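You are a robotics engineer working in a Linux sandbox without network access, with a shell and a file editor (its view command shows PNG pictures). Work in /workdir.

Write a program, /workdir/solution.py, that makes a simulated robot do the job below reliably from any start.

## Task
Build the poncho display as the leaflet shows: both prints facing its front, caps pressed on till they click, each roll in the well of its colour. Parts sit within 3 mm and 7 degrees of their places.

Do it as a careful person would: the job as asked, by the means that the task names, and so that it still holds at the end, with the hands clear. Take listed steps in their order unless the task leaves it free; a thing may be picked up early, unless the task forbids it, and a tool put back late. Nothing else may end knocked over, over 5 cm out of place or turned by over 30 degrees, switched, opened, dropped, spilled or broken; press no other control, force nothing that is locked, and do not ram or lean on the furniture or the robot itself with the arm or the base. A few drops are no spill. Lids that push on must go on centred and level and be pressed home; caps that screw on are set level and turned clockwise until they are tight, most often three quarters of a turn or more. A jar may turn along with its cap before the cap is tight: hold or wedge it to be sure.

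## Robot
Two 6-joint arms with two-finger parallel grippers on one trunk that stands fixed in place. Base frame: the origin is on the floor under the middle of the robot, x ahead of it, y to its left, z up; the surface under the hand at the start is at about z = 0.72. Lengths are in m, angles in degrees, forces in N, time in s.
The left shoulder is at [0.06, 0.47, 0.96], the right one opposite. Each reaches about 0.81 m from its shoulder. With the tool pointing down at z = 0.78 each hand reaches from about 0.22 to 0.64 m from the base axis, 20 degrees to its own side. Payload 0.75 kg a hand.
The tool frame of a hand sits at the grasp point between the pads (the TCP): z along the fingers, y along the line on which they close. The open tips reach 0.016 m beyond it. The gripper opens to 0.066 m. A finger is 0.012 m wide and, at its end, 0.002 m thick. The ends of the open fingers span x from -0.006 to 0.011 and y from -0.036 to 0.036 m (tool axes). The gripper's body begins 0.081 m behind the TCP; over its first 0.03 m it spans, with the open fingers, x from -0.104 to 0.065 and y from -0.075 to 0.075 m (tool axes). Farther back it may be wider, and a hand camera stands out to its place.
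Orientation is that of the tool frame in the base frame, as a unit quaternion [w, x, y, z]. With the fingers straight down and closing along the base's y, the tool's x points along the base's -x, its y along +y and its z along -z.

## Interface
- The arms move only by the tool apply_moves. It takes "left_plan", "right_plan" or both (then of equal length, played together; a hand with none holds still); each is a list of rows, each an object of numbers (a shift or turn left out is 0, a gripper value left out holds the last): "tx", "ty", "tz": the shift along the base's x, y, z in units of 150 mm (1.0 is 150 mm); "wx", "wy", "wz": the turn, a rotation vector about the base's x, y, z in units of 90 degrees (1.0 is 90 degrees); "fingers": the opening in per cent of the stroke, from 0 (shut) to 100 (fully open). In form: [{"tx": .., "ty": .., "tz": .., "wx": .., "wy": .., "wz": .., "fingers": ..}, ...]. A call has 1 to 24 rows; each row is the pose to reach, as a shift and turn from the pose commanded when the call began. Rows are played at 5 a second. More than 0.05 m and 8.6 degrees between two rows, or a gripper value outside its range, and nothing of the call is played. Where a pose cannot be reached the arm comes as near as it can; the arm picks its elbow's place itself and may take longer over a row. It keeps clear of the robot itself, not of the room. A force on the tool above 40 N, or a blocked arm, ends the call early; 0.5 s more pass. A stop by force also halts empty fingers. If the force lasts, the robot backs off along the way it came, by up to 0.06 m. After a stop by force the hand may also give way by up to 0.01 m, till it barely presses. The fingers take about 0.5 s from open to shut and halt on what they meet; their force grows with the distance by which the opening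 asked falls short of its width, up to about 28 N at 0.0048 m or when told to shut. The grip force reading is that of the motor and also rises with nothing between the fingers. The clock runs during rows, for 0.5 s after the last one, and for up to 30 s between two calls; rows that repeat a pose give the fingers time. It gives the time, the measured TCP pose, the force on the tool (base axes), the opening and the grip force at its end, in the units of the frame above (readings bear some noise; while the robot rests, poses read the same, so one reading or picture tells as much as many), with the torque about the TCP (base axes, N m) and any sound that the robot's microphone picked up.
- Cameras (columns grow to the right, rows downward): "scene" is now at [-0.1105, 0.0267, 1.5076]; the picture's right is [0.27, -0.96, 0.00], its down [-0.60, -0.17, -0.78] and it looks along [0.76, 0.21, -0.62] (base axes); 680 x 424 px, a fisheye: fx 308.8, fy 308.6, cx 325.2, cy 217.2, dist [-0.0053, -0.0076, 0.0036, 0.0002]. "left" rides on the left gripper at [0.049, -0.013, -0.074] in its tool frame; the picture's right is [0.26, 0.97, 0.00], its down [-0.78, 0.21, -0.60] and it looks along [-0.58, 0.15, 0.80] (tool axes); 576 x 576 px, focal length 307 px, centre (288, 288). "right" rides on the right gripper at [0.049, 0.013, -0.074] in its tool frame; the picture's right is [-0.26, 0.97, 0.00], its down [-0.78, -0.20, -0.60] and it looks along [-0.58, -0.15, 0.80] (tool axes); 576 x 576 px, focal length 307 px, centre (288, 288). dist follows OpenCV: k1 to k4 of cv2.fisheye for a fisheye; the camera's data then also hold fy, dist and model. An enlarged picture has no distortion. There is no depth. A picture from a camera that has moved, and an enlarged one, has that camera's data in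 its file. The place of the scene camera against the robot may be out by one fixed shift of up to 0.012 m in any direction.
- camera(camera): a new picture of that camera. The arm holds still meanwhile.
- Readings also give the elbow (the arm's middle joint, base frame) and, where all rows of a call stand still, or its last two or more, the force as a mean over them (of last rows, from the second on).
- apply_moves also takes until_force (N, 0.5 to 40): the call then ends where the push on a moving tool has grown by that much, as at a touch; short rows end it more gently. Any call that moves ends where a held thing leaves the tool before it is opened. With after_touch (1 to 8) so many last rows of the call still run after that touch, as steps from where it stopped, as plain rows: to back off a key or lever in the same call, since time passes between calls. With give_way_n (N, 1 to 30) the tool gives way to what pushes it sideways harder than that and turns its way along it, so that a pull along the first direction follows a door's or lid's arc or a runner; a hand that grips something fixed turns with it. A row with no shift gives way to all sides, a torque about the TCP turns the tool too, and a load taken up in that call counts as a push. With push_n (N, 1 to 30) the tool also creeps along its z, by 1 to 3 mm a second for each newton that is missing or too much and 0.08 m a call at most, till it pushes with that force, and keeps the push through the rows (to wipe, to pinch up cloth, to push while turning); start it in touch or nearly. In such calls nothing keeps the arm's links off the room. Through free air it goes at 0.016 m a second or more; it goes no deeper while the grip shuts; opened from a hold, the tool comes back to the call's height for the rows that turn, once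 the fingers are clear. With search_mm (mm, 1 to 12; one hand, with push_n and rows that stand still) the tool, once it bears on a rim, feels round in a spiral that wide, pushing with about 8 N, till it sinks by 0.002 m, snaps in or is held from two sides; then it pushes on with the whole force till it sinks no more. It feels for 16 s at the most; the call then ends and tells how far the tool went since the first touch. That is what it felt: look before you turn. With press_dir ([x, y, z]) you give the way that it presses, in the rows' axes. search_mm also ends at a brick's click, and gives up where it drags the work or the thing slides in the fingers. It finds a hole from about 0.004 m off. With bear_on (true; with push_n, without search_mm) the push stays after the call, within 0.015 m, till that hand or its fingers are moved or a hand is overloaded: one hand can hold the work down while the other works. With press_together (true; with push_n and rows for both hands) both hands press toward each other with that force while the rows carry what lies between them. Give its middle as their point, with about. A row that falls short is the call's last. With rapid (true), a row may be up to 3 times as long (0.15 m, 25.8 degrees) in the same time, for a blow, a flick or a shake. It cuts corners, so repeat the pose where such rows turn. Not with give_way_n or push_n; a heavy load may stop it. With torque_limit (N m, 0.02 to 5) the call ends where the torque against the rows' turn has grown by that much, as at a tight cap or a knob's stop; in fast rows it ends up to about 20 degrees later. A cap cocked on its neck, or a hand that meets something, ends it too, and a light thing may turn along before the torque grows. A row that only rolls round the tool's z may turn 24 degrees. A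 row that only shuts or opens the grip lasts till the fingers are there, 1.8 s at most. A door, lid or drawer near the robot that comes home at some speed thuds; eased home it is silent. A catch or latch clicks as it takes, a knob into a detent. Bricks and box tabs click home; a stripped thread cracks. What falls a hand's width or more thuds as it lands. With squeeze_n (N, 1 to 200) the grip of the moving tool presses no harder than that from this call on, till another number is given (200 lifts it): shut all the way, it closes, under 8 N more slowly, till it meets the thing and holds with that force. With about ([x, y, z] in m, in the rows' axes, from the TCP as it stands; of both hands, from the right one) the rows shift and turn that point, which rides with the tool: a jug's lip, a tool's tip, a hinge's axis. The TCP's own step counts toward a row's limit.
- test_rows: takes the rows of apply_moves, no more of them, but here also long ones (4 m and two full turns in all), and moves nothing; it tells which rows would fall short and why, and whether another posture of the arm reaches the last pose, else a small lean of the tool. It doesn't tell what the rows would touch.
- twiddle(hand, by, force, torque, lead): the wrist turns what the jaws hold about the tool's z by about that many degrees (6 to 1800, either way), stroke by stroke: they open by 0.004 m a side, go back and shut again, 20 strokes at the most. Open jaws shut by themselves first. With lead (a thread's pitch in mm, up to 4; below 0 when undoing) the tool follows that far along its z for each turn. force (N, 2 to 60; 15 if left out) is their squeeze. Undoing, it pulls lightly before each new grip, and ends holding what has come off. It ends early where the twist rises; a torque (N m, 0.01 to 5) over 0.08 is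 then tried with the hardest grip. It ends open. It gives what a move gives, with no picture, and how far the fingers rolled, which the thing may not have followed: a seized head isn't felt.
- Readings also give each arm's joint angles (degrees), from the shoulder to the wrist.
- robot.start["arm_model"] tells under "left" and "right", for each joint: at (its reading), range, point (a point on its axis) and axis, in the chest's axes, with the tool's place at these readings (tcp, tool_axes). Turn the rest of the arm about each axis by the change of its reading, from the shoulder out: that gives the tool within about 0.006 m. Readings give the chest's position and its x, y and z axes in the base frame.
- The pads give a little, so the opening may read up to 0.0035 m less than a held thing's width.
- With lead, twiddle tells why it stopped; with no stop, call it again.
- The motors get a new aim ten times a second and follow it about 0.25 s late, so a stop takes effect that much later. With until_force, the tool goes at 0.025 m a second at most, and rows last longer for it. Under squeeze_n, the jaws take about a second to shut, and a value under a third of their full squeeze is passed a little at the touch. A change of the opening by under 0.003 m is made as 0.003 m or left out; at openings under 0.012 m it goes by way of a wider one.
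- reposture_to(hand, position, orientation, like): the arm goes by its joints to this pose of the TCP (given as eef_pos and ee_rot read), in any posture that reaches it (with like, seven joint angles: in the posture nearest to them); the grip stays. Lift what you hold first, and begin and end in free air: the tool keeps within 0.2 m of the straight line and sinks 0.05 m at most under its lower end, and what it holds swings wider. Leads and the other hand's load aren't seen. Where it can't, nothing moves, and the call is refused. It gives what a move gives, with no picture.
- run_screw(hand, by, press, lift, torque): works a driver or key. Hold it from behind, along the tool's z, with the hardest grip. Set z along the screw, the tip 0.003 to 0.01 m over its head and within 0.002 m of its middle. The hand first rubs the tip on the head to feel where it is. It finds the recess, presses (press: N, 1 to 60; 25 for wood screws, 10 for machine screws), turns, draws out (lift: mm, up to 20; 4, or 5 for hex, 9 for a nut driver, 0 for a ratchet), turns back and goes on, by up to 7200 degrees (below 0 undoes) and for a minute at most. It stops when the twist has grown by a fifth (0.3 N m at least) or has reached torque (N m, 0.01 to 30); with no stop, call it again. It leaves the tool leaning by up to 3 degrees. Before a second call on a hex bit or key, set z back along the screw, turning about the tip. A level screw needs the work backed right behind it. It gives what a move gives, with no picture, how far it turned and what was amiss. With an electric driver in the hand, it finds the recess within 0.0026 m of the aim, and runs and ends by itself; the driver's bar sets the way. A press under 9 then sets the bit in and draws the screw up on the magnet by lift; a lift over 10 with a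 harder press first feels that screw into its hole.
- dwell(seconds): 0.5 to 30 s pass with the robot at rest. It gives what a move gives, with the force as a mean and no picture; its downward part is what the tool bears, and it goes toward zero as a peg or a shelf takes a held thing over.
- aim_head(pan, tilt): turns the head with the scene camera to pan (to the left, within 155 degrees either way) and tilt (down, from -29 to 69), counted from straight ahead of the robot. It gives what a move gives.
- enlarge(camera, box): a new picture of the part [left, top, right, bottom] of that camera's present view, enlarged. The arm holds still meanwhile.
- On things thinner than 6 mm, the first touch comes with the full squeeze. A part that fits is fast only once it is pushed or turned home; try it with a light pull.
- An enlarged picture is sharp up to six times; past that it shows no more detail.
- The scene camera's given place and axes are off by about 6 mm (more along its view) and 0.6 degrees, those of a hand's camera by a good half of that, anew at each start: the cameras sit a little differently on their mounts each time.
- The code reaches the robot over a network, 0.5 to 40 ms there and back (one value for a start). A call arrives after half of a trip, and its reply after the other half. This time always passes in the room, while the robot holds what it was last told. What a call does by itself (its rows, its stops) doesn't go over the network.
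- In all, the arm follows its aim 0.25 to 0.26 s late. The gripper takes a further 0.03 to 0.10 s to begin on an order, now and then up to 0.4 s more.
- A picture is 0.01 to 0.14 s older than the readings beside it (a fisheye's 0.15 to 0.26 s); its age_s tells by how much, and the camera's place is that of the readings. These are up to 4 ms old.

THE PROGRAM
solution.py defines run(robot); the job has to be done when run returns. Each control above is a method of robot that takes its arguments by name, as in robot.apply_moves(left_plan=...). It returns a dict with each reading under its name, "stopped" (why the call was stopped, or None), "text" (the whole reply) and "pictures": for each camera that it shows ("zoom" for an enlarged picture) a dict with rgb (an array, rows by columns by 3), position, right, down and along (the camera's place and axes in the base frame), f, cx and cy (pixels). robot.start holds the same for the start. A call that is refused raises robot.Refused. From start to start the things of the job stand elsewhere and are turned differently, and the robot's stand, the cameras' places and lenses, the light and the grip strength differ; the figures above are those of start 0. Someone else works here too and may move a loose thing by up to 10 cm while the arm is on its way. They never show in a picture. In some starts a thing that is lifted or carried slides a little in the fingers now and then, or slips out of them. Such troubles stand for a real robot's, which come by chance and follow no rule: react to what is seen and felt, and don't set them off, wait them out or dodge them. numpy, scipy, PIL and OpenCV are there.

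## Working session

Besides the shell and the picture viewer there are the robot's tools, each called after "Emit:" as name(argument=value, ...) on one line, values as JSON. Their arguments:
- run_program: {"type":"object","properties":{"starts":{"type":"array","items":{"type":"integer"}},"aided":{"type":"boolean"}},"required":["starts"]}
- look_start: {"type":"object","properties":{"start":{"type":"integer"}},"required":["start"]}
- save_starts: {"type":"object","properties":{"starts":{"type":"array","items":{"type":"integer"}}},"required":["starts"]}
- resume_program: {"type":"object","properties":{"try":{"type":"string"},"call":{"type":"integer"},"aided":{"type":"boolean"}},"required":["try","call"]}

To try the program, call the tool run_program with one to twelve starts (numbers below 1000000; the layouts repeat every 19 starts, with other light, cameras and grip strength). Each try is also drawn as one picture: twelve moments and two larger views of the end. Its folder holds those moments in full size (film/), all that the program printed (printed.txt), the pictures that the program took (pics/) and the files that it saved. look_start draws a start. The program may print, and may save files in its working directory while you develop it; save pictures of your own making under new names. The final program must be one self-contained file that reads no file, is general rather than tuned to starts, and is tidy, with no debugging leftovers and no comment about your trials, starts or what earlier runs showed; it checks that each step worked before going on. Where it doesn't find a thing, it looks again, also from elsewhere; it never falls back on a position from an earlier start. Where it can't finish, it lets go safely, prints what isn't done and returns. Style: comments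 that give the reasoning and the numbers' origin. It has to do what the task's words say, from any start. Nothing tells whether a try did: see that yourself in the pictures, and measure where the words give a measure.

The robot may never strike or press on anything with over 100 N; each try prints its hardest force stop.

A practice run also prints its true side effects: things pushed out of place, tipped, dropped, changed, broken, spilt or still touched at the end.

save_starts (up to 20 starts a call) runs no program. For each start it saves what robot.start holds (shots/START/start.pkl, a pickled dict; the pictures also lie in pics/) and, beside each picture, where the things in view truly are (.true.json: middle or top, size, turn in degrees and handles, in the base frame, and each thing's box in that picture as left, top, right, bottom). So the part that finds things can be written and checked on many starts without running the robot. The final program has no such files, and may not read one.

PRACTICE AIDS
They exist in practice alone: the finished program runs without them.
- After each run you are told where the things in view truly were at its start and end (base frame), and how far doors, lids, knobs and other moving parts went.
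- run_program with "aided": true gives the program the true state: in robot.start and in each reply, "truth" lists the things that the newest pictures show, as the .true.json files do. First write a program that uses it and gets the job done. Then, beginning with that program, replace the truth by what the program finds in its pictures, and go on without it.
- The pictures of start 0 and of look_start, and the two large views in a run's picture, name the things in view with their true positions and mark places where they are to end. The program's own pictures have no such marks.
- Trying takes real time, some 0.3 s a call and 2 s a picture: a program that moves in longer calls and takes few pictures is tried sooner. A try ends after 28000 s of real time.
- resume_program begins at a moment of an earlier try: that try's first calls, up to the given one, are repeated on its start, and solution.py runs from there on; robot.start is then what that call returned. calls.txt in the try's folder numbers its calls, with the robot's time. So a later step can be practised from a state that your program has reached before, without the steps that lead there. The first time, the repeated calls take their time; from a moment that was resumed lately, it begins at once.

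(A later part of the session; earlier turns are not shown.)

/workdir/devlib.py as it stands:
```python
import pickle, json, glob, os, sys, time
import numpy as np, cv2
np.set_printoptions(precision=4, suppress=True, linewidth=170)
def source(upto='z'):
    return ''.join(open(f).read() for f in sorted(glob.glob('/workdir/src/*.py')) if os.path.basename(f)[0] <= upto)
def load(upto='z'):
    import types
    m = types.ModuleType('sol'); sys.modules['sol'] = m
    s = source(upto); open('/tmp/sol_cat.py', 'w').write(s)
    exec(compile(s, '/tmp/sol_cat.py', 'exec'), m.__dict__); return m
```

```bash
cd /workdir && cat src/h_handling.py
```

```text
# -------------------------------------------------------------------------------- handling

# In the tool's frame: the jaws centre and align a part, but not along their pads, where it may
# also creep later on, or slide so far that only a search finds it again.
GRIPPED = spread((2.5, 0.8, 2.5), (1.2, 3, 1.2))
CREPT = 0.1 * GRIPPED
SLID = spread((3, 0.3, 3), (0.4, 3, 0.4))
# In the base's axes: since it was last seen a part may have been nudged over the board, or have
# wobbled in its hole. A floor fixes the height of a part that has just been let go, and a hole
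# all but that, as the part may have stopped short of its seat.
NUDGED = spread((2, 2, 0), (0, 0, 1.5))
WOBBLED = spread(0.2, 0.5)
SET_DOWN = spread((1.5, 1.5, 0.4), (0.7, 0.7, 2.5))
IN_HOLE = spread((0.7, 0.7, 3), 1.2)
NEARBY = lattice(both(0.02), both(0.02), both(0.012))


def holds(arm, part):
    """Whether shut jaws still hold a part; a round one is narrower once it has slid toward the tips."""
    return arm.width > min(0.5 * part.shape.width, part.shape.width - 0.004)


def seen_from(local, doubt):
    """A covariance given in the tool's frame, in that of a held part."""
    into = adjoint(inverse(local))
    return into @ doubt @ into.T


class Handler:
    """Finds the parts, learns the arms' errors, and takes, carries and leaves parts."""

    def __init__(self, robot):
        self.scene = Scene(robot)
        self.planner = Planner(self.scene)

    def held_by(self, arm):
        return next((part for part in self.scene.parts if part.parent is arm.tool), None)

    def holder(self, part):
        return next((arm for arm in self.scene.arms if part.parent is arm.tool), None)

    def travel(self, arm, joints, opening=None, alone=True):
        """Takes an arm through free air, as a rule with the other one out of the way."""
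        for other in self.scene.arms:
            if other is not arm and alone:
                self.park(other)
        if opening is not None:
            # The jaws change as the arm sets off, so it first has to leave a place that is too tight for that.
            here, obstacles = arm.joints.true()[None], self.planner.obstacles(arm)
            new, old = (arm_gaps(arm.hand, here, width, obstacles)[0] for width in (opening, arm.width))
            if new < min(old, 0.012) - 0.002:
                self.park(arm)
        for path, speed in self.planner.route(arm, joints, arm.width if opening is None else opening, self.held_by(arm)):
            arm.follow(path, speed, opening)

    def park(self, arm):
        if np.abs(arm.joints.true() - PARKED).max() > 8 * DEG:
            self.travel(arm, PARKED, alone=False)

    # Keeping track of the parts

    def survey(self):
        """Finds the board, and the parts in their stands."""
        scene = self.scene
        for arm in scene.arms:
            arm.reset(PARKED)
        for leeway, pan in enumerate((0, 10, -10)):
            scene.aim_head(pan)
            scene.first_view = scene.overview(TABLE, leeway=leeway)
            if scene.find(scene.board, scene.first_view, ways_to_stand(BOARD), STANDING,
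                          lambda points: np.hypot(points[:, 0] - 0.45, points[:, 1]) < 0.25):
                break
        else:
            raise Trouble('the board is not in view')
        # The fewer parts are left, the less a colour has to tell them apart.
        for leeway in (0, 0.7, 2):
            missing = [part for part in scene.parts if not part.known]
            wide = missing and scene.overview(scene.board.corners(), leeway=leeway)
            for part in missing:
                scene.find(part, wide, ways_to_stand(part.shape), STANDING, scene.over(scene.board, 0.01))
        board = inverse(scene.deck())
        scene.stands = [solid.at(board @ part.world()) for part in scene.parts if part.known
                        for solid in part.shape.stand]

    def views_of(self, arm, places):
        """Close views of some places, from a hand and from the head."""
        points = (places[:, None] + NEARBY).reshape(-1, 3)
        return [self.scene.view(points, arm), self.scene.view(points)]

    def sight(self, part, views=None, doubt=NUDGED):
        """Measures a part that stands free; gives the evidence that it is still there."""
        views = views or [self.scene.view((part.corners()[:, None] + NEARBY).reshape(-1, 3))]
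        return self.scene.confirm(views, part, [(AS_IT_IS, in_axes_of(part.world(), k * doubt)) for k in (1, 16)])

    def check(self, part, views=None, doubt=NUDGED):
        if self.sight(part, views, doubt) < 0:
            part.lose()
            raise Trouble(f'the {part.name} is not where it should be')

    def audit(self):
        """Looks over all loose things, which someone may have moved, and searches for lost ones."""
        scene = self.scene
        things, wide = [scene.board] + scene.parts, scene.view(TABLE)
        for part in things:
            if part.known and part.parent is None:
                found = scene.fit(wide, part)
                # So wide a view shows fewer of a part's edges.
                if tells(found, part) and found.share < 0.8 * part.shape.sure and self.sight(part) < 0:
                    part.lose()
        for part in things:
            if not part.known:
                for arm in scene.arms:
                    self.park(arm)
                # It may only have been hidden, or have been pushed a little.
                part.put(part.world(), in_axes_of(part.world(), NUDGED + WOBBLED))
                if self.sight(part) < 12:
                    scene.find_anyhow(part, scene.overview(TABLE, leeway=0.7))

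    def viewpoints(self, arm, aim):
        """Postures, well clear of everything, in which a hand's camera looks down at a point."""
        turns = np.array([attitude(-SIDE[arm.hand] * heading, lean, rolled) for heading in range(-40, 141, 20)
                          for lean in (-15, 5, 25, 45, 65) for rolled in (False, True)])
        eyes = turns @ arm.eye.local
        # The aim lies a little above the picture's middle, where the fingers don't hide it.
        sights = unit(eyes[:, :3, 2] - 0.25 * eyes[:, :3, 1])
        tools = np.vstack([shift(*(aim - away * sights - eyes[:, :3, 3]).T) @ turns for away in (0.24, 0.31)])
        joints, span = joints_for(arm.hand, tools)
        joints = joints[(strain(joints, span) < 1.5) & (np.tile(sights[:, 2], 2) < -0.55) & (tools[:, 2, 3] > 0.9)]
        # Before it is calibrated, a tool may be 3 cm from where it is believed to be.
        obstacles = [(solid, bonus - 0.02) for solid, bonus in self.planner.obstacles()]
        return joints[arm_gaps(arm.hand, joints, STROKE, obstacles) > 0.009]

    def require(self, part):
        """Where the head has not found a part, the hands look behind whatever may hide it."""
        scene = self.scene
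        aims = [(arm, (scene.board.world()[0, 3] + ahead, aside * SIDE[arm.hand], BOARD_TOP + 0.03))
                for ahead, aside, arm in itertools.product((0.08, -0.12), (0.06, 0.28), scene.arms)]
        for arm, aim in sorted(aims, key=lambda entry: np.linalg.norm(entry[1] - part.world()[:3, 3])):
            if not part.known and len(joints := self.viewpoints(arm, aim)):
                self.travel(arm, joints[(tool_at(arm.hand, joints) @ arm.eye.local)[:, 2, 3].argmax()])
                scene.find_anyhow(part, scene.overview(TABLE, arm, leeway=0.7), arm)
        if not part.known:
            raise Trouble(f'the {part.name} is nowhere to be seen')

    def calibrate(self, arm):
        """Learns an arm's joint offsets from four views of the plinth, in postures far apart."""
        scene, plinth, seen = self.scene, self.scene.plinth, []
        self.require(plinth)
        joints = self.viewpoints(arm, plinth.world()[:3, 3] + (0, 0.05 * SIDE[arm.hand], 0))
        for _ in range(min(7, len(joints))):
            novelty = np.min([np.linalg.norm(np.minimum(np.abs(joints - other), 1.0), axis=1) for other in seen]
                             or [np.zeros(len(joints))], 0)
            best = np.argmax(novelty - 0.25 * np.abs(joints - arm.joints.true()).max(1))
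            self.travel(arm, joints[best])
            # Had the plinth been moved meanwhile, that would pass for an error of the arm.
            view = scene.view(plinth.corners(), arm)
            self.check(plinth, doubt=0.01 * NUDGED)
            if scene.observe(view, plinth) > 0:
                seen.append(joints[best])
            if len(seen) == 4:
                return
            joints = np.delete(joints, best, 0)
        if len(seen) < 3:
            raise Trouble(f'the {arm.hand} camera does not find the plinth')

    def locate(self, targets, views):
        """Measures the plinth, or parts that sit in it; the head decides where close views fail."""
        plinth = self.scene.plinth
        evidence = [self.sight(target, views, 0.05 * NUDGED if target is plinth else WOBBLED) for target in targets]
        if min(evidence, default=1) <= 0:
            self.check(plinth)

    # Holding a part

    def take(self, arm, part, grip):
        """Looks at a part from close by, grips it and lifts it; False if it lies otherwise than planned."""
        shape, planned = part.shape, part.world() @ grip
        self.travel(arm, arm.joints_for(planned @ shift(z=-BACK)), shape.opening)
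        views = self.views_of(arm, part.corners())
        self.check(part, views, NUDGED + WOBBLED)
        self.scene.pick_twin(views, part)
        target, resting = part.world() @ grip, part.world()
        distance, angle = apart(planned, target)
        if distance > 0.008 or angle > 6 * DEG:
            return False
        arm.glide([target @ shift(z=-0.6 * BACK), target])
        self.shut_on(arm, part, resting)
        self.lift(part)
        return True

    def shut_on(self, arm, part, frame):
        """Grips a part, which from then on rides on the tool, centred between the jaws."""
        arm.grip(0)
        # The pads give by up to 3.5 mm.
        if not -0.0035 < arm.width - part.shape.width < 0.003:
            part.lose()
            raise Trouble(f'the jaws shut to {arm.width / MM:.0f} mm on the {part.name}')
        local = inverse(arm.tool.world()) @ frame
        if part.shape is POST:
            # The pads turn it square with them.
            local = local @ turn_z(wrapped(yaw_of(inverse(local) @ turn_z(90)), 90))
        middle = inverse(local)[:3, 3] * ((1, 0, 1) if part.shape in PLATES else (0, 0, 1))
        local = shift(y=-carry(local, middle[None])[0, 1]) @ local
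        part.put(arm.tool.world() @ local, seen_from(local, GRIPPED), arm.tool)

    def move_part(self, part, frames, speed=0.3, free=True):
        self.holder(part).glide(frames @ inverse(part.local), speed, free=free)

    def lift(self, part, least=0.03):
        frame = part.world()
        rise = self.planner.origin(part, least).clear - frame[2, 3]
        self.move_part(part, [shift(z=rise) @ frame], 0.25, free=False)

    def measure(self, part, targets=(), places=(), swing=10):
        """Measures a held part anew, and in the same views what it goes into; gives how far it has slid.

        It may have turned between the pads by up to swing degrees, and half as much again."""
        arm, local = self.holder(part), part.local
        if not holds(arm, part):
            part.lose()
            raise Trouble(f'the {part.name} has left the fingers')
        views = self.views_of(arm, np.vstack([part.corners(), *places]))
        slid = self.scene.slides(views, part, range(-swing, swing + 1, 10))
        guesses = [(AS_IT_IS, seen_from(local, CREPT))] + [(inverse(local) @ each, seen_from(each, SLID)) for each in slid]
        if self.scene.confirm(views, part, guesses, hasty=False) < 0:
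            raise Trouble(f'the {part.name} is not in the fingers as it was')
        self.locate(targets, views)
        return np.abs(carry(part.local - local, part.shape.solids[0].corners)).max()

    def present(self, part):
        """Holds a part that may have slid where the head sees the most of it, and measures it there."""
        scene, arm = self.scene, self.holder(part)
        self.lift(part, least=0.02)
        places = shift(*lattice((0.32, 0.42), np.array([0.05, 0.2]) * SIDE[arm.hand], (0.95, 1.03, 1.1)).T)
        tools = places[:, None] @ ALL_ROUND @ pose(arm.tool.world()[:3, :3], np.zeros(3))
        joints, span = joints_for(arm.hand, tools.reshape(-1, 4, 4))
        load = [solid.at(part.local) for solid in part.shape.solids]
        room = arm_gaps(arm.hand, joints, arm.width, self.planner.obstacles(but=part), load)
        joints, wide, shown = joints[(strain(joints, span) < 3) & (room > 0.025)], scene.view(TABLE), []
        with scene.belief.supposing():
            for arm.joints.reading in joints - arm.joints.offset:
                shown.append(scene.in_sight(wide, part))
        if shown:
            # The lower it is held, the less harm a fall would do.
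            costs = 0.1 * np.abs(joints - arm.joints.true()).max(1) + tool_at(arm.hand, joints)[:, 2, 3]
            self.travel(arm, joints[np.argmax(np.divide(shown, max(shown) + 1) - costs)])
        try:
            self.measure(part, swing=20)
        except Trouble:
            if not self.holder(part):
                raise
            self.measure(part, swing=180)

    def carry_to(self, part, berth):
        """Carries a part to above the seat of a berth that suits its grip best; gives that seat or None."""
        arm, grip = self.holder(part), inverse(part.local)
        costs = self.planner.costs(arm, part, berth, grip[None])[:, 0]
        if np.isinf(costs.min(initial=np.inf)):
            return None
        self.travel(arm, arm.joints_for(berth.lifted()[costs.argmin()] @ grip))
        return berth.seats[costs.argmin()]

    def lower(self, part, seat):
        """Stands a held part down on the board or in a well."""
        plinth = self.scene.plinth
        self.measure(part, [plinth] if self.scene.over(plinth, 0)(seat[None, :3, 3]) else [], [seat[:3, 3]])
        self.move_part(part, [shift(z=0.008) @ seat, shift(z=-0.002) @ seat], 0.2, free=False)

    def let_go(self, part, seat, parent=None):
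        """Opens the jaws, draws the hand back along the fingers and looks whether the part stays."""
        arm = self.holder(part)
        part.put(seat, in_axes_of(seat, IN_HOLE if parent else SET_DOWN), parent)
        arm.grip(part.shape.opening - part.shape.cramped * bool(parent))
        arm.glide([arm.tool.world() @ shift(z=-BACK)], free=False)
        views = self.views_of(arm, part.corners())
        self.locate([parent] if parent else [], views)
        self.check(part, views, WOBBLED + 0.1 * NUDGED)
        self.scene.pick_twin(views, part)

    def put_down(self, part):
        """Frees a hand. The part is stood upright, or else laid down, from as low as the hand can get."""
        berths = self.planner.rests(part) + ([] if part.shape in PLATES else self.planner.beds(part))
        for height, berth in itertools.product((0, 0.008, 0.02), berths):
            seats = (shift(z=height) @ berth.seats[:, None] @ part.shape.spins).reshape(-1, 4, 4)
            seat = self.carry_to(part, Berth(seats, berth.clear + height, kind='rest'))
            if seat is not None:
                self.lower(part, seat)
                return self.let_go(part, shift(z=-height) @ seat)
        raise Trouble(f'there is no room to put down the {part.name}')

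    def free_hands(self, but=()):
        for part in map(self.held_by, self.scene.arms):
            if part and part not in but:
                self.put_down(part)

    def make_room(self, part, goal):
        """Stands a roll aside that keeps the hands from a part; tells whether there was one."""
        if clearing := self.planner.clearing(part, goal):
            roll, berth = clearing
            seat = self.bring(roll, berth)
            self.lower(roll, seat)
            self.let_go(roll, seat)
        return bool(clearing)

    def slide_grip(self, part, grip):
        """Moves the jaws along a plate that stands on its edge; ajar, they keep it from falling."""
        arm, frame = self.holder(part), part.world()
        arm.grip(part.shape.width + 0.005)
        arm.glide([frame @ grip], 0.35, free=False)
        self.shut_on(arm, part, frame)
        self.lift(part)

    def bring(self, part, goal):
        """Brings a part to above a goal by as many grips as that takes, and gives the seat to use."""
        self.free_hands(but=[part])
        self.require(part)
        if self.holder(part):
            self.present(part)
        for legs in range(8):
            leg = self.planner.leg(part, goal, self.holder(part))
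            if leg.cost > AWKWARD + 5 and not self.holder(part) and self.make_room(part, goal):
                continue
            if np.isinf(leg.cost) and not legs and not self.holder(part):
                # From afar, and half hidden, it may only seem to lie out of reach.
                part.lose()
                self.require(part)
                continue
            if np.isinf(leg.cost):
                raise Trouble(f'no hand can bring the {part.name} to its place')
            if not self.holder(part):
                self.planner.tried.append((leg.arm, part, leg.grip))
                if not self.take(leg.arm, part, leg.grip):
                    continue
                if self.measure(part) > 0.012:
                    # A roll's label tells from any side how far it has slid.
                    if part.shape is not ROLL:
                        self.present(part)
                    continue
            seat = self.carry_to(part, leg.berth)
            if seat is None:
                continue
            if leg.berth is goal:
                return seat
            self.lower(part, seat)
            if leg.berth.kind == 'shift':
                self.slide_grip(part, leg.next_grip)
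                self.measure(part)
            else:
                self.let_go(part, seat)
        raise Trouble(f'no grip on the {part.name} serves')

    def back_out(self):
        """After a trouble: lifts what is still held, and draws empty hands out of tight places."""
        for arm in self.scene.arms:
            if part := self.held_by(arm):
                with suppress(Trouble, self.scene.robot.Refused):
                    arm.grip(0)
                if not holds(arm, part):
                    part.lose()
            with suppress(Trouble, self.scene.robot.Refused):
                if self.held_by(arm):
                    self.lift(part, least=0)
                elif np.abs(arm.joints.true() - PARKED).max() > 8 * DEG:
                    arm.grip(arm.width + 0.012)
                    arm.glide([arm.tool.world() @ shift(z=-0.7 * BACK)], 0.3, free=False)

    # Moving the plinth

    def slide_plinth(self, goal):
        """Draws the plinth over the board with fingertips in its wells; it is too heavy to lift."""
        plinth, (goal, hooks), tools = self.scene.plinth, self.planner.hooks(goal), {}
        for arm, (well, hook) in hooks.items():
            self.travel(arm, arm.joints_for(shift(*(plinth.world() @ well)[:3, 3]) @ hook @ shift(z=-BACK)), 0,
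                        alone=not tools)
            around = carry(plinth.world() @ well, lattice(both(0.06), both(0.06), [0]))
            self.locate([plinth], self.views_of(arm, around))
            tools[arm] = shift(*(plinth.world() @ well)[:3, 3]) @ hook
            arm.glide([tools[arm]], 0.3)
        # The fingers have play in the wells, so a first pull ends up to a centimetre short.
        for _ in range(2):
            way = max(apart(plinth.world() @ well, goal @ well)[0] for well, _ in hooks.values())
            if way > 0.008:
                tools = self.pull(tools, {arm: well for arm, (well, _) in hooks.items()}, goal, way)
        for arm in hooks:
            out = arm.tool.world() @ shift(z=-0.035)
            arm.glide([out, shift(z=0.03) @ out], 0.3, free=False)
        self.check(plinth)

    def pull(self, tools, wells, goal, way):
        """The hands advance by turns, a centimetre at a time, and pull harder while they lag."""
        plinth, forces = self.scene.plinth, dict.fromkeys(wells, np.zeros(3))
        start, share, lags = plinth.world(), 0.0, dict.fromkeys(wells, 0.0)
        for _ in range(int(way / 0.01) + 14):
            share = min(1.0, share + 0.01 / way * (max(lags.values()) < 0.012))
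            frame = between(start, goal, share)
            plinth.put(frame, in_axes_of(frame, spread((9, 9, 0.3), (0.2, 0.2, 3.5))))
            aims = {arm: shift(*((frame - start) @ well)[:3, 3]) @ tools[arm] for arm, well in wells.items()}
            for arm in wells:
                lags[arm], forces[arm] = arm.haul(aims[arm], forces[arm])
            if share == 1 and max(lags.values()) < 0.003:
                break
        for arm in wells:
            arm.run([arm.joints.true()] * 2)
        self.check(plinth)
        return {arm: shift(*(arm.tool.world() - aims[arm])[:2, 3]) @ aims[arm] for arm in wells}
```

```bash
cd /workdir && ls src && cat src/j_job.py && cat src/i_*.py
```

```text
a_geometry.py
b_shapes.py
c_vision.py
d_belief.py
e_arm.py
f_scene.py
g_plan.py
h_handling.py
i_fitting.py
j_job.py


# --------------------------------------------------------------------------------- the job

# Seats in the plinth's frame; the grooves face each other. PEG is a cap's seat in a post's frame.
POST_SEATS = [shift(*socket) @ turn_z(180 * k) for k, socket in enumerate(SOCKETS)]
SIGN_SEAT = shift(y=SOCKETS[0][1], z=SOCKETS[0][2] + GROOVE_FLOOR)
STRIP_SEAT, ROLL_SEATS = shift(*SLOT), [shift(*well) for well in WELLS]
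PEG = shift(PEG_X, 0, POST_HIGH)


class Job(Fitter):
    """The leaflet's steps. Each starts from how things are, so that it can simply be tried again."""

    def __init__(self, robot):
        super().__init__(robot)
        self.seats = {}             # of the parts that are in place, in the plinth's frame
        self.slides, self.rolls = 0, []

    def nearest(self, parts, place):
        """Of two parts that are alike, the one to use for a place."""
        return min((part for part in parts if part not in self.seats), key=lambda part: (
            not self.holder(part), not part.known, tilt_of(part.world()) > 15,
            np.linalg.norm(part.world()[:3, 3] - place)))

    def sits(self, part, seat, above=0.003):
        """The task's 3 mm and 7 degrees. Sideways a hole leaves less, but a picture may be 2 mm off.

        Along a plate it may be off by more, as the ends are hidden."""
        error = inverse(self.scene.plinth.world() @ seat) @ part.world()
        middle = np.array([[0, 0, part.shape.high / 2]])
        x, y, z = (carry(error, middle) - middle)[0] * (0.5 if part.shape in PLATES else 1, 1, 1)
        angle = tilt_of(error) if part.shape.outline else apart(AS_IT_IS, error)[1] / DEG
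        return part.known and not self.holder(part) and -0.01 < z < above and np.hypot(x, y) < 0.005 and angle < 7

    def accept(self, part, seat):
        plinth = self.scene.plinth
        if not self.sits(part, seat):
            raise Trouble(f'the {part.name} does not sit right')
        # Nothing sinks below its seat; a picture that says so is wrong.
        sunk = max(((plinth.world() @ seat) - part.world())[2, 3], 0)
        if part.parent is None or sunk > MM:
            part.put(shift(z=sunk) @ part.world(), WOBBLED, plinth)
        self.seats[part] = seat

    def posts_in_order(self):
        return sorted(self.scene.posts, key=lambda post: self.seats[post][0, 3])

    def read_wells(self):
        self.require(self.scene.plinth)
        for arm in self.scene.arms:
            self.park(arm)
        self.rolls = self.scene.well_colours()

    def burden(self, place):
        """How hard the work is with the plinth in some place.

        The strip counts on its own: it has to be taken from beside the sign, and its slot may be far off."""
        scene, cost = self.scene, remoteness(place) + (wrapped(yaw_of(place) - 90, 180) / 10) ** 2
        if scene.strip in self.seats or not scene.strip.known:
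            return cost
        with scene.belief.supposing():
            scene.plinth.local = place
            for part, seat in zip([scene.sign, *scene.posts, *scene.caps], [SIGN_SEAT, *POST_SEATS, *POST_SEATS @ PEG]):
                part.put(place @ seat, WOBBLED)
            strip = self.planner.cost_without(self.planner.neighbour(scene.strip), scene.strip,
                                              self.berth_in_plinth(scene.strip, STRIP_SEAT))
        # Up to 9 is what two easy grips cost.
        return cost + 0.3 * np.clip(strip - 9, 0, 80)

    def place_plinth(self):
        """Brings the plinth within easy reach. Each further slide has to bring more than the one before."""
        while self.slides < 5:
            least, goal = self.burden(self.scene.plinth.world()) - 0.4 * (1 + self.slides), None
            for place in self.planner.plinth_places():
                if remoteness(place) > least:
                    break
                if (burden := self.burden(place)) < least:
                    least, goal = burden, place
            if goal is None:
                break
            self.slides += 1
            self.slide_plinth(goal)

    def berth_in_plinth(self, part, seat):
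        rim = self.scene.plinth.world() @ shift(z=-seat[2, 3]) @ seat
        return berth_in_hole(part, rim, -seat[2, 3], part.shape.spins)

    def fit_into_plinth(self, part, seat):
        plinth = self.scene.plinth
        if not self.sits(part, seat):
            chosen = self.bring(part, self.berth_in_plinth(part, seat))
            rim = shift(*seat[:2, 3]) @ turn_z(yaw_of(inverse(plinth.world()) @ chosen) if part.shape.outline
                                               else yaw_of(seat))
            self.tuck_in(part, lambda: plinth.world() @ rim, -seat[2, 3], [plinth])
            self.let_go(part, plinth.world() @ shift(z=seat[2, 3]) @ rim, plinth)
        self.accept(part, seat)

    def fit_post(self, socket):
        seat = POST_SEATS[socket]
        self.fit_into_plinth(self.nearest(self.scene.posts, (self.scene.plinth.world() @ seat)[:3, 3]), seat)

    def fit_sign(self):
        sign, plinth, posts, depth = self.scene.sign, self.scene.plinth, self.posts_in_order(), POST_HIGH - GROOVE_FLOOR

        def rim():
            tops = np.array([carry(post.world(), np.array([[0, 0, POST_HIGH]]))[0] for post in posts])
            return shift(*tops.mean(0)) @ turn_z(np.degrees(np.arctan2(*(tops[1] - tops[0])[1::-1])))

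        if not self.sits(sign, SIGN_SEAT):
            self.bring(sign, berth_in_hole(sign, rim(), depth, AS_IT_IS[None]))
            self.tuck_in(sign, rim, depth, posts)
            self.let_go(sign, plinth.world() @ SIGN_SEAT, plinth)
        self.accept(sign, SIGN_SEAT)

    def fit_cap(self, socket):
        plinth, post = self.scene.plinth, self.posts_in_order()[socket]
        top = post.world() @ PEG
        cap = self.nearest(self.scene.caps, top[:3, 3])

        def on_peg():
            return self.sits(cap, inverse(plinth.world()) @ post.world() @ PEG, above=0.006)

        if not on_peg():
            seat = self.bring(cap, Berth(top @ ALL_ROUND, top[2, 3] + PEG_HIGH + 0.014))
            self.forget_sounds()
            self.set_on_peg(cap, post, PEG @ inverse(top) @ seat)
        if not on_peg():
            raise Trouble('the cap does not sit on the peg')
        self.press_on(cap)
        if not self.has_clicked():
            cap.lose()
            raise Trouble('the cap does not click')
        self.forget_sounds()
        cap.put(post.world() @ PEG, WOBBLED, post)
        self.seats[cap] = self.seats[post] @ PEG

    def fit_strip(self):
        self.fit_into_plinth(self.scene.strip, STRIP_SEAT)

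    def fit_roll(self, well):
        self.fit_into_plinth(self.rolls[well], ROLL_SEATS[well])

    def order_of_wells(self):
        """Each hand fills its wells toward its own side, so that no roll stands in its way."""
        def rank(well):
            roll, seat = self.rolls[well], ROLL_SEATS[well]
            arm = self.planner.leg(roll, self.berth_in_plinth(roll, seat)).last_arm if roll.known else None
            side = SIDE[arm.hand] if arm else 1
            return side, side * (self.scene.plinth.world() @ seat)[1, 3]

        return sorted(range(len(WELLS)), key=rank)

    def stages(self):
        """Lists of tasks; those of one list may be done in any order, but all before the next list."""
        yield [(self.survey,)]
        yield [(self.read_wells,)]
        yield [(self.calibrate, arm) for arm in self.scene.arms]
        yield [(self.place_plinth,)]
        # Posts and caps lie to the right; their far places are filled first.
        order = 1 if self.scene.plinth.world()[1, 0] < 0 else -1
        yield [(self.fit_post, socket) for socket in range(2)[::order]]
        yield [(self.fit_sign,)]
        yield [(self.fit_cap, socket) for socket in range(2)[::order]]
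        yield [(self.fit_strip,)]
        # With the strip gone from the board, the plinth may come nearer still.
        self.slides = 0
        yield [(self.place_plinth,)]
        yield [(self.fit_roll, well) for well in self.order_of_wells()]

    def attempt(self, task, *arguments):
        """Tries a task up to six times, each time after a look at how things are now."""
        for tries in range(6):
            try:
                if self.scene.stands:
                    self.audit()
                if tries in (2, 4):
                    # A new grip may do better; a plate, though, would fall over when let go.
                    self.free_hands(but=[self.scene.sign, self.scene.strip])
                task(*arguments)
                return True
            except (Trouble, ValueError, self.scene.robot.Refused) as trouble:
                print(f'{task.__name__}: {trouble}')
                self.back_out()
        return False

    def withdraw(self):
        self.free_hands()
        for arm in self.scene.arms:
            self.park(arm)

    def inspect(self):
        """Looks at the finished display, as far as the head sees it."""
        view = self.scene.view(np.vstack([part.corners() for part in (self.scene.plinth, *self.seats)]))
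        self.locate([self.scene.plinth], [view])
        for part, seat in list(self.seats.items()):
            if self.sight(part, [view], WOBBLED) < 0 and self.sight(part, doubt=WOBBLED) < 0 or not self.sits(part, seat):
                del self.seats[part]

    def work_through(self, stage):
        """A task that fails gets a second turn after the others, which may have made room for it."""
        for _ in range(2):
            pending = []
            for task in stage:
                if not self.attempt(*task):
                    pending.append(task)
                    if not self.scene.stands or not self.attempt(self.withdraw):
                        return False
            stage = pending
        return not stage

    def build(self):
        for stage in self.stages():
            if not self.work_through(stage):
                break
        if self.scene.stands and self.attempt(self.withdraw):
            self.attempt(self.inspect)
        undone = [part.name for part in self.scene.parts[1:] if part not in self.seats]
        print('Not in place: ' + ', '.join(undone) if undone else 'The display is built.')


def run(robot):
    Job(robot).build()


# ------------------------------------------------------------------- fitting parts together

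@dataclass
class Tuck:
    """A way into a close fit: tipped, a part's low corner finds the hole and then its walls.

    The walls hold the part while it is set upright, so the arm needs to be true only to 2 mm.
    All but the last two figures are pairs, for the part's x and y."""
    corner: np.ndarray              # of the foot
    tilt: np.ndarray                # degrees by which the top leans that way
    inset: np.ndarray               # how far short of the wall the corner comes down
    beyond: np.ndarray              # how far past the wall the soft arm is then sent
    sink: float                     # how far below the rim it is sent meanwhile
    hover: float                    # how far above the rim it starts

    def pose(self, height, across=(-1, -1), tipped=(1, 1)):
        """The part against the rim: across runs from the inset (-1) to beyond the wall (1)."""
        side = np.multiply(across, np.where(np.greater(across, 0), self.beyond, self.inset))
        x, y = np.radians(self.tilt * tipped)
        return pose(spin([-y, x, 0]), np.r_[self.corner + side, height]) @ shift(*-self.corner)

    def poses(self):
        """One for each row: down, then to the wall and upright, first in x and then in y."""
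        state, rows = np.array([self.hover, -1, -1, 1, 1]), []

        def go(count, **changes):
            end = np.array([changes.get(name, value) for name, value in zip(('z', 'x', 'y', 'tip_x', 'tip_y'), state)])
            rows.extend(np.linspace(state, end, count + 1)[1:])
            state[:] = end

        go(round((self.hover + self.sink) / 0.002), z=-self.sink)
        for axis, tilt in zip('xy', self.tilt):
            if tilt:
                go(5, **{axis: 1})
                go(int(abs(tilt) / 1.6) + 3, **{'tip_' + axis: 0})
        go(4, z=-self.sink - 0.003, x=0.3, y=0.3)
        return np.array([self.pose(row[0], row[1:3], row[3:]) for row in rows])


def mirrored(corner, tilt, inset, beyond, sink, hover=7):
    """The tuck toward each corner; lengths are given in millimetres."""
    signs = itertools.product(*[(1, -1) if each else (1,) for each in tilt])
    return [Tuck(np.multiply(corner, sign) * MM, np.multiply(tilt, sign), np.multiply(inset, sign) * MM,
                 np.multiply(beyond, sign) * MM, sink * MM, hover * MM) for sign in signs]


TUCKS = {
    POST: mirrored((11, 11), (10, 10), (3, 3), (3.5, 3.5), 4.5),
    # The sign starts clear of the pegs, and 5 degrees keep its other corner so; the posts give way to it.
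    SIGN: mirrored((136, 0), (5, 0), (3, 0), (2, 0), 8, hover=15),
    STRIP: mirrored((100, 2.5), (1, 15), (2, 1.8), (3, 4.5), 3),
    ROLL: mirrored((19, 0), (8, 0), (3, 0), (3.5, 0), 5) + mirrored((0, 19), (0, 8), (0, 3), (0, 3.5), 5),
}
# Where the hand cannot get lower, these may be let go so far above their seats and slide down.
# The second figure is the height that costs as much as a slight strain.
RELEASES = {ROLL: (np.array([0, 0.012]), 0.008), SIGN: (np.linspace(0, 0.06, 5), 0.025)}


def berth_in_hole(part, rim, depth, turns):
    """The berth in a hole, from the part's pose with its foot at the rim."""
    heights, scale = RELEASES.get(part.shape, (np.zeros(1), 1))
    seats = (shift(z=heights - depth)[:, None] @ rim @ turns).reshape(-1, 4, 4)
    return Berth(seats, rim[2, 3] + TUCKS[part.shape][0].hover + 0.007, np.repeat((heights / scale) ** 2, len(turns)))


def presses():
    """Tool poses in a cap's frame in which the ends of both fingers bear on its cone."""
    (wide, low), (narrow, high) = CAP_OUTLINE[1:3]
    flank, leans = (wide - narrow) / (high - low), np.array([0, 10, 20, 30] * 2)
    # A pad cuts the cone in a hyperbola; the finger's end touches that where their slopes agree.
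    slope = flank * np.tan(leans * DEG)
    x = -ASTRIDE / 2 * slope / np.sqrt(1 - slope ** 2)
    z = low + (wide - np.hypot(x, ASTRIDE / 2)) / flank
    return shift(x, 0, z) @ attitude(0, leans, np.arange(8) > 3) @ shift(-0.0025, 0, -TIP), (leans / 15) ** 2


ASTRIDE = 0.018     # the jaws' opening for pressing on a cap's cone
UNCLICKED = 0.0015  # a cap that has found the peg rests this far above its seat
DOWN = np.array([0, 0, -1.0])


class Fitter(Handler):
    """Puts held parts into their holes and onto their pegs."""

    def tucks_for(self, part, rim):
        """The tucks that the hand and the part have room for, the easiest first."""
        arm, tucks, grip = self.holder(part), TUCKS[part.shape], inverse(part.local)
        frames = np.array([rim @ tuck.pose(0, (0, 0)) for tuck in tucks])
        joints, span = joints_for(arm.hand, frames @ grip)
        obstacles = self.planner.obstacles(but=part)
        costs = strain(joints, span) + beyond(-arm_gaps(arm.hand, joints, arm.width, obstacles), -0.012, 0.003)
        if part.shape is SIGN:
            # A touch at the end that is nearer to the grip would add to the twist of its weight.
            costs += [1.5 * (tuck.corner[0] * grip[0, 3] > 0) for tuck in tucks]
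        else:
            others = [(solid, 0) for other in self.scene.parts[1:] if other.known and other is not part
                      for solid in other.solids()]
            costs += beyond(-gaps(frames, part.shape.solids, others), -0.008, 0.002)
        return [tucks[k] for k in np.argsort(costs) if costs[k] < costs.min() + 3] or tucks

    @staticmethod
    def foot_in(frame, part):
        corners = part.shape.solids[0].corners
        return carry(inverse(frame) @ part.world(), corners[corners[:, 2] < MM])

    def height_over(self, part, frame):
        """Of the highest point of a part's foot over the origin of a frame."""
        return self.foot_in(frame, part)[:, 2].max()

    def hover(self, part, rim, tuck, targets):
        """Holds a part where a tuck starts, and does so again if it is not where it was believed."""
        for _ in range(3):
            self.move_part(part, [rim() @ tuck.pose(tuck.hover + above) for above in (0.005, 0)], free=False)
            believed = self.foot_in(rim(), part)
            # One that has slid down unseen stands on something, which keeps the hand up.
            if believed[:, 2].min() > tuck.hover + 0.0055 or self.measure(part, targets) > 0.012:
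                raise Trouble(f'the {part.name} has slid in the fingers')
            if np.abs(self.foot_in(rim(), part) - believed).max() < 0.003:
                return
            self.move_part(part, [shift(z=0.008) @ part.world()], free=False)

    def tuck_in(self, part, rim, depth, targets):
        """Puts a held part into its hole; rim() gives its upright pose with the foot at the rim."""
        arm, tucks = self.holder(part), self.tucks_for(part, rim())
        for attempt in range(4):
            tuck = tucks[attempt // 2 % len(tucks)]
            self.hover(part, rim, tuck, targets)
            arm.run(arm.path_through(rim() @ tuck.poses() @ inverse(part.local)))
            if part.shape in PLATES:
                # With one end on the rim, a plate turns in the fingers and the arm cannot tell.
                self.measure(part, targets)
            if part.shape is STRIP and -0.002 <= self.height_over(part, rim()) < 0.005:
                # It has missed the slot's end: slid to and fro, it drops in.
                self.rock(part, rim() @ shift(z=-0.003), (0.006, 0.0025), 1.5)
                self.measure(part, targets)
            if self.height_over(part, rim()) < -0.002 and self.push_home(part, rim, depth, targets):
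                return
            lift = tuck.hover + 0.005 - self.foot_in(rim(), part)[:, 2].min()
            self.move_part(part, [shift(z=lift) @ part.world()], free=False)
        raise Trouble(f'the {part.name} does not go in')

    def push_home(self, part, rim, depth, targets):
        """Tells whether a part that seems to have entered its hole goes far enough down to be let go."""
        # How far the hand can follow it depends on the grip as it is by now.
        berth = berth_in_hole(part, rim(), depth, AS_IT_IS[None])
        costs = self.planner.costs(self.holder(part), part, berth, inverse(part.local)[None])[:, 0]
        depth = rim()[2, 3] - berth.seats[costs.argmin() if np.isfinite(costs.min()) else -1][2, 3]
        # A short push first: a long one on a part that stands on the rim would twist it out of the grip.
        if not self.push_down(part, rim() @ shift(z=-min(depth, 0.008))):
            return False
        for _ in range(2):
            self.push_down(part, rim() @ shift(z=-depth))
            self.measure(part, targets)
            if not 0.003 < self.height_over(part, rim()) + depth < depth - 0.004:
                break
        return self.height_over(part, rim()) + depth < max(0.004, 0.25 * depth)

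    def push_down(self, part, seat):
        """Slides a part down its hole to a seat, rocking it if it sticks."""
        self.move_part(part, [shift(z=-0.002) @ seat], 0.2, free=False)
        for force in (3, 6):
            if self.height_over(part, seat) >= 0.0025:
                self.rock(part, shift(z=-0.002) @ seat, (0.003, 0.003), force)
        return self.height_over(part, seat) < 0.003

    def rock(self, part, frame, reach, force):
        """Leads a part twice round a pose, out to a reach in its x and y and back, pressing it down."""
        arm, angles = self.holder(part), np.linspace(0, 4 * np.pi, 20)
        swell = np.sin(angles / 4)
        frames = frame @ shift(reach[0] * swell * np.cos(angles), reach[1] * swell * np.sin(angles))
        arm.run(arm.path_through(frames @ inverse(part.local)), forces=np.outer(np.minimum(2 * swell, 1), force * DOWN))

    def set_on_peg(self, cap, post, spot):
        """Pecks for the peg: a cap that misses it stops some 6 mm higher than one that finds it.

        Sliding it about would not help, as the post's top would go along within its play."""
        aside = np.array([(0, 0), (0, 0), (0, 0), (1, 0), (-1, 0), (0, 1), (0, -1), (0, 0)]) * 1.5 * MM
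        for attempt, (x, y) in enumerate(aside):
            def over(height):
                return post.world() @ spot @ shift(x, y, height)

            self.move_part(cap, [over(PEG_HIGH + 0.012)], free=False)
            if attempt % 2 == 0:
                self.move_part(cap, [over(PEG_HIGH + 0.005)], 0.1, free=False)
                self.measure(cap, [post], [over(0)[:3, 3]])
            self.move_part(cap, [over(PEG_HIGH + 0.0015)], 0.1, free=False)
            self.move_part(cap, [over(0.001)], 0.05, free=False)
            if self.height_over(cap, over(0)) < 0.0055:
                # The cap may have slid in the fingers instead.
                self.measure(cap, [post], [over(0)[:3, 3]])
            if self.height_over(cap, over(0)) < 0.0055 or self.has_clicked():
                return self.let_go(cap, post.world() @ spot @ shift(z=UNCLICKED), post)
        raise Trouble('the cap does not find the peg')

    def has_clicked(self):
        return any(word in arm.heard for arm in self.scene.arms for word in ('snap', 'click'))

    def forget_sounds(self):
        for arm in self.scene.arms:
            arm.heard = ''

    def press_on(self, cap):
        """Presses a cap home. That takes some 12 N, about what would slide it through a grip."""
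        (tools, liking), choices = presses(), []
        berth = Berth(cap.world() @ ALL_ROUND, cap.world()[2, 3] + 0.025, kind='rest')
        for arm in self.scene.arms:
            poses = berth.seats[:, None] @ tools
            way = np.abs(arm.joints_for(poses) - arm.joints.true()).max(-1)
            costs = self.planner.costs(arm, cap, berth, tools) + liking + way
            choices.append((costs.min(), arm, poses.reshape(-1, 4, 4)[costs.argmin()]))
        cost, arm, tool = min(choices, key=lambda choice: choice[0])
        if np.isinf(cost):
            raise Trouble('no hand can press on the cap')
        self.travel(arm, arm.joints_for(tool @ shift(z=-BACK)), CAP.opening)
        views = self.views_of(arm, cap.corners())
        self.locate([cap.parent] if cap.parent else [], views)
        self.check(cap, views, WOBBLED)
        tool = shift(*(cap.world() - berth.seats[0])[:3, 3]) @ tool
        arm.glide([shift(z=0.015) @ tool], opening=ASTRIDE)
        arm.glide([tool], 0.15, free=False)
        goal, force = arm.joints_for(tool), 0
        # It clicks a millimetre short of its seat. Fingers that sink by 8 mm have slid off the cone.
        while force < (15 if self.has_clicked() else 22) and arm.tool.world()[2, 3] > tool[2, 3] - 0.008:
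            arm.run([goal] * 3, forces=np.outer(force + np.arange(1, 4), DOWN))
            force += 3
        # The jaws open as the push ends, or the robot would take the cap for a thing that it has lost.
        with suppress(Trouble):
            arm.run([goal] * 3, ASTRIDE + 0.004, np.outer((0.5 * force, 0.15 * force, 0), DOWN))
        arm.glide([shift(z=0.035) @ tool], 0.3, CAP.opening, free=False)
```

```bash
cd /workdir && grep -n "def haul" -A45 src/*.py; grep -n "def run" -A45 src/e_*.py src/d_*.py src/c_*.py src/g_*.py 2>/dev/null | head -120; cat /tmp/ed.py; cat dry.py
```

```text
src/e_arm.py:167:    def haul(self, tool, force):
src/e_arm.py-168-        """Steps toward a pose with a level force; gives the lag, and the force for the next step."""
src/e_arm.py-169-        goal = self.joints_for(tool)
src/e_arm.py-170-        self.run([goal], forces=[force])
src/e_arm.py-171-        lag = (tool - self.tool.world())[:2, 3]
src/e_arm.py-172-        rates = (adjoint(shift(*-tool[:3, 3])) @ jacobian(self.hand, goal))[:2]
src/e_arm.py-173-        force = force + np.r_[0.6 * np.linalg.solve(rates / STIFFNESS @ rates.T, lag), 0]
src/e_arm.py-174-        # Some 5 N a hand move the plinth; much more would only mean that it has met something.
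src/e_arm.py-175-        return np.linalg.norm(lag), force * 12 / max(np.linalg.norm(force), 12)
src/e_arm.py:133:    def run(self, rows, opening=None, forces=None):
src/e_arm.py-134-        """Goes through true joint positions, one a row, the tool exerting a force in each."""
src/e_arm.py-135-        commands, anchor = [], self.joints.true()
src/e_arm.py-136-        for row, force in zip(rows, np.zeros((len(rows), 3)) if forces is None else forces):
src/e_arm.py-137-            moved = np.abs(row - anchor) > 0.04 * DEG
src/e_arm.py-138-            self.sense, anchor = np.where(moved, np.sign(row - anchor), self.sense), np.where(moved, row, anchor)
src/e_arm.py-139-            push = wrench(tool_at(self.hand, row)[:3, 3], force)
src/e_arm.py-140-            commands.append(row - self.joints.offset + lead(self.hand, row, self.sense, push))
src/e_arm.py-141-        return self.play(tool_at(self.hand, np.array(commands + commands[-1:])), opening)
src/e_arm.py-142-
src/e_arm.py-143-    def follow(self, path, speed=1.0, opening=None, free=True):
src/e_arm.py-144-        """Runs smoothly along a joint path. In free air it ends within a few millimetres."""
src/e_arm.py-145-        rows = resampled(self.hand, np.vstack([self.joints.true(), path]), lambda total: eased(total, speed))
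src/e_arm.py-146-        reply = self.run(rows, opening)
src/e_arm.py-147-        distance, angle = apart(tool_at(self.hand, rows[-1]), self.joints.world())
src/e_arm.py-148-        if free and (distance > 0.011 or angle > 3 * DEG):
src/e_arm.py-149-            self.halt(reply, f'the {self.hand} hand stopped {distance / MM:.0f} mm short')
src/e_arm.py-150-
src/e_arm.py-151-    def path_through(self, tools):
src/e_arm.py-152-        """The joints for tool poses that lie close together and near the present one."""
src/e_arm.py-153-        path = self.joints_for(np.array([self.tool.world(), *tools]))
src/e_arm.py-154-        if (np.abs(np.diff(path, axis=0)) > 35 * DEG).any() or (path < LOWEST).any() or (path > HIGHEST).any():
src/e_arm.py-155-            raise Trouble(f'the {self.hand} wrist cannot follow a straight move')
src/e_arm.py-156-        return path[1:]
src/e_arm.py-157-
src/e_arm.py-158-    def glide(self, tools, speed=0.5, opening=None, free=True):
src/e_arm.py-159-        """Moves the tool along straight lines through some poses."""
src/e_arm.py-160-        poses = [self.tool.world()]
src/e_arm.py-161-        for tool in tools:
src/e_arm.py-162-            distance, angle = apart(poses[-1], tool)
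src/e_arm.py-163-            count = int(max(distance / 0.015, angle / (5 * DEG))) + 1
src/e_arm.py-164-            poses += list(between(poses[-1], tool, np.arange(1, count + 1) / count))
src/e_arm.py-165-        self.follow(self.path_through(poses[1:]), speed, opening, free)
src/e_arm.py-166-
src/e_arm.py-167-    def haul(self, tool, force):
src/e_arm.py-168-        """Steps toward a pose with a level force; gives the lag, and the force for the next step."""
src/e_arm.py-169-        goal = self.joints_for(tool)
src/e_arm.py-170-        self.run([goal], forces=[force])
src/e_arm.py-171-        lag = (tool - self.tool.world())[:2, 3]
src/e_arm.py-172-        rates = (adjoint(shift(*-tool[:3, 3])) @ jacobian(self.hand, goal))[:2]
src/e_arm.py-173-        force = force + np.r_[0.6 * np.linalg.solve(rates / STIFFNESS @ rates.T, lag), 0]
src/e_arm.py-174-        # Some 5 N a hand move the plinth; much more would only mean that it has met something.
src/e_arm.py-175-        return np.linalg.norm(lag), force * 12 / max(np.linalg.norm(force), 12)
import sys
def sub(f, old, new, count=1):
    p=f'/workdir/src/{f}'; import glob; p=glob.glob(p+'*')[0]
    s=open(p).read()
    assert s.count(old)>=1, (f, old[:60])
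    assert count==0 or s.count(old)==count, (f, s.count(old), old[:60])
    open(p,'w').write(s.replace(old,new))
def between_(f, start, end, new):
    import glob; p=glob.glob(f'/workdir/src/{f}*')[0]; s=open(p).read()
    assert s.count(start)==1,(f,start,s.count(start))
    a=s.index(start); b=s.index(end,a) if end else len(s)
    open(p,'w').write(s[:a]+new+s[b:])
"""Dry run: perfect arms and eyes, no contact. usage: dry.py start[:drop=name,x,y,yaw,kind] ..."""
from devlib import *
S=load('z'); globals().update({k:v for k,v in S.__dict__.items() if not k.startswith('__')})
class Fake:
    class Refused(Exception): pass
    def __init__(s,i): s.start=pickle.load(open(f'/workdir/shots/{i}/start.pkl','rb'))
S.lead=lambda *a: np.zeros(6)
T=[0]; JOB=[None]; OUT=[]
def play(s,commands,opening=None):
    T[0]+=len(commands)*.2+.5
    s.joints.reading=joints_for(s.hand,np.array(commands[-1]))[0]; s.command=commands[-1]
    if opening is not None:
        s.width=min(opening,STROKE)
        for p in s_parts():
            if p.shape in GRIPS and min(depths(sol.planes[None],s.tool.world()[None,:3,3]+.008*s.tool.world()[None,:3,2])[0] for sol in p.solids())<.003 and opening==0: s.width=p.shape.width-.001
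def s_parts(): return JOB[0].scene.parts
Arm.play=play
def reset(s,j): s.joints.reading=j.copy(); s.command=tool_at(s.hand,j)
Arm.reset=reset
_run=Arm.run
def run_(s,rows,opening=None,forces=None):
    if forces is not None and forces[-1][2]<-8: s.heard+='heard: snap'
    return _run(s,rows,opening,forces)
Arm.run=run_
class V:
    def __init__(s,eye): s.eye=eye
def view(s,points,arm=None): T[0]+=.3; assert points.shape[1]==3; return V(arm.eye if arm else s.eye)
Scene.view=view; Scene.overview=view; Scene.in_sight=lambda *a:100
Scene.fit=lambda s,v,p,d=None: Match(inverse(v.eye.world())@p.world(),100,.9,np.eye(6)*1e6,np.zeros(6))
Scene.slides=lambda *a: []
Scene.well_colours=lambda s:s.rolls
def survey(j):
    sc=j.scene; tr=json.load(open(f'/workdir/shots/{j.no}/pics/000_scene.true.json'))['things']
    def T(t,z=0): return shift(*t['centre'][:2],BOARD_TOP+z)@turn_z(t['yaw'])
    def get(n): return [t for t in tr if n in t['name']]
    sc.eye=Frame(sc.belief,shift(-.1,0,1.5),spread(8,.6))
    sc.board.put(T(get('board')[0]),STANDING); sc.plinth.put(T(get('plinth')[0],.04),STANDING)
    for p,t in zip([sc.sign,sc.strip,*sc.posts,*sc.caps,*sc.rolls],get('sign')+get('strip')+get('post')+get('cap')+[get(c+' poncho')[0] for c in ROLL_COLOURS]):
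        p.put(T(t),STANDING); sc.stands+=[s.at(inverse(sc.board.world())@p.world()) for s in p.shape.stand]
    for a in sc.arms: a.reset(PARKED)
Job.survey=survey
def desc(g): return f"x{g[0,3]*1e3:.0f} z{g[2,3]*1e3:.0f} l{np.degrees(np.arccos(np.clip(-g[2,2],-1,1))):.0f}{'r' if g[2,0]>1e-6 else ''}"
_leg=Planner.leg
def leg(s,part,goal,holder=None):
    r=_leg(s,part,goal,holder)
    if sys._getframe(1).f_code.co_name!='bring': return r
    OUT.append(f"{part.name[:3]}:{r.arm.hand[0].upper()}{r.cost:.0f}[{desc(r.grip)}]{r.berth.kind[0] if r.berth.kind!='home' else ''}" if r.arm else part.name+':FAIL'); return r
Planner.leg=leg
_sl=Handler.slide_plinth
def sl(s,goal): p=s.scene.plinth.world(); _sl(s,goal); q=s.scene.plinth.world(); OUT.append(f'slide{apart(p,q)[0]*1e3:.0f}->({q[0,3]:.3f},{q[1,3]:.3f})')
Handler.slide_plinth=sl
_back=Handler.back_out
def back(s):
    import traceback; e=sys.exc_info()[1]
    if not isinstance(e,Trouble): traceback.print_exc()
    _back(s)
Handler.back_out=back
def make(i):
    j=JOB[0]=Job(Fake(i)); j.no=i; T[0]=0; OUT.clear(); return j
if __name__=='__main__':
    for i in map(int,sys.argv[1:]):
        t=time.process_time(); j=make(i); j.build(); print(i,f'sim {T[0]:.0f}s cpu {time.process_time()-t:.0f}s',' '.join(OUT),flush=True)
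```

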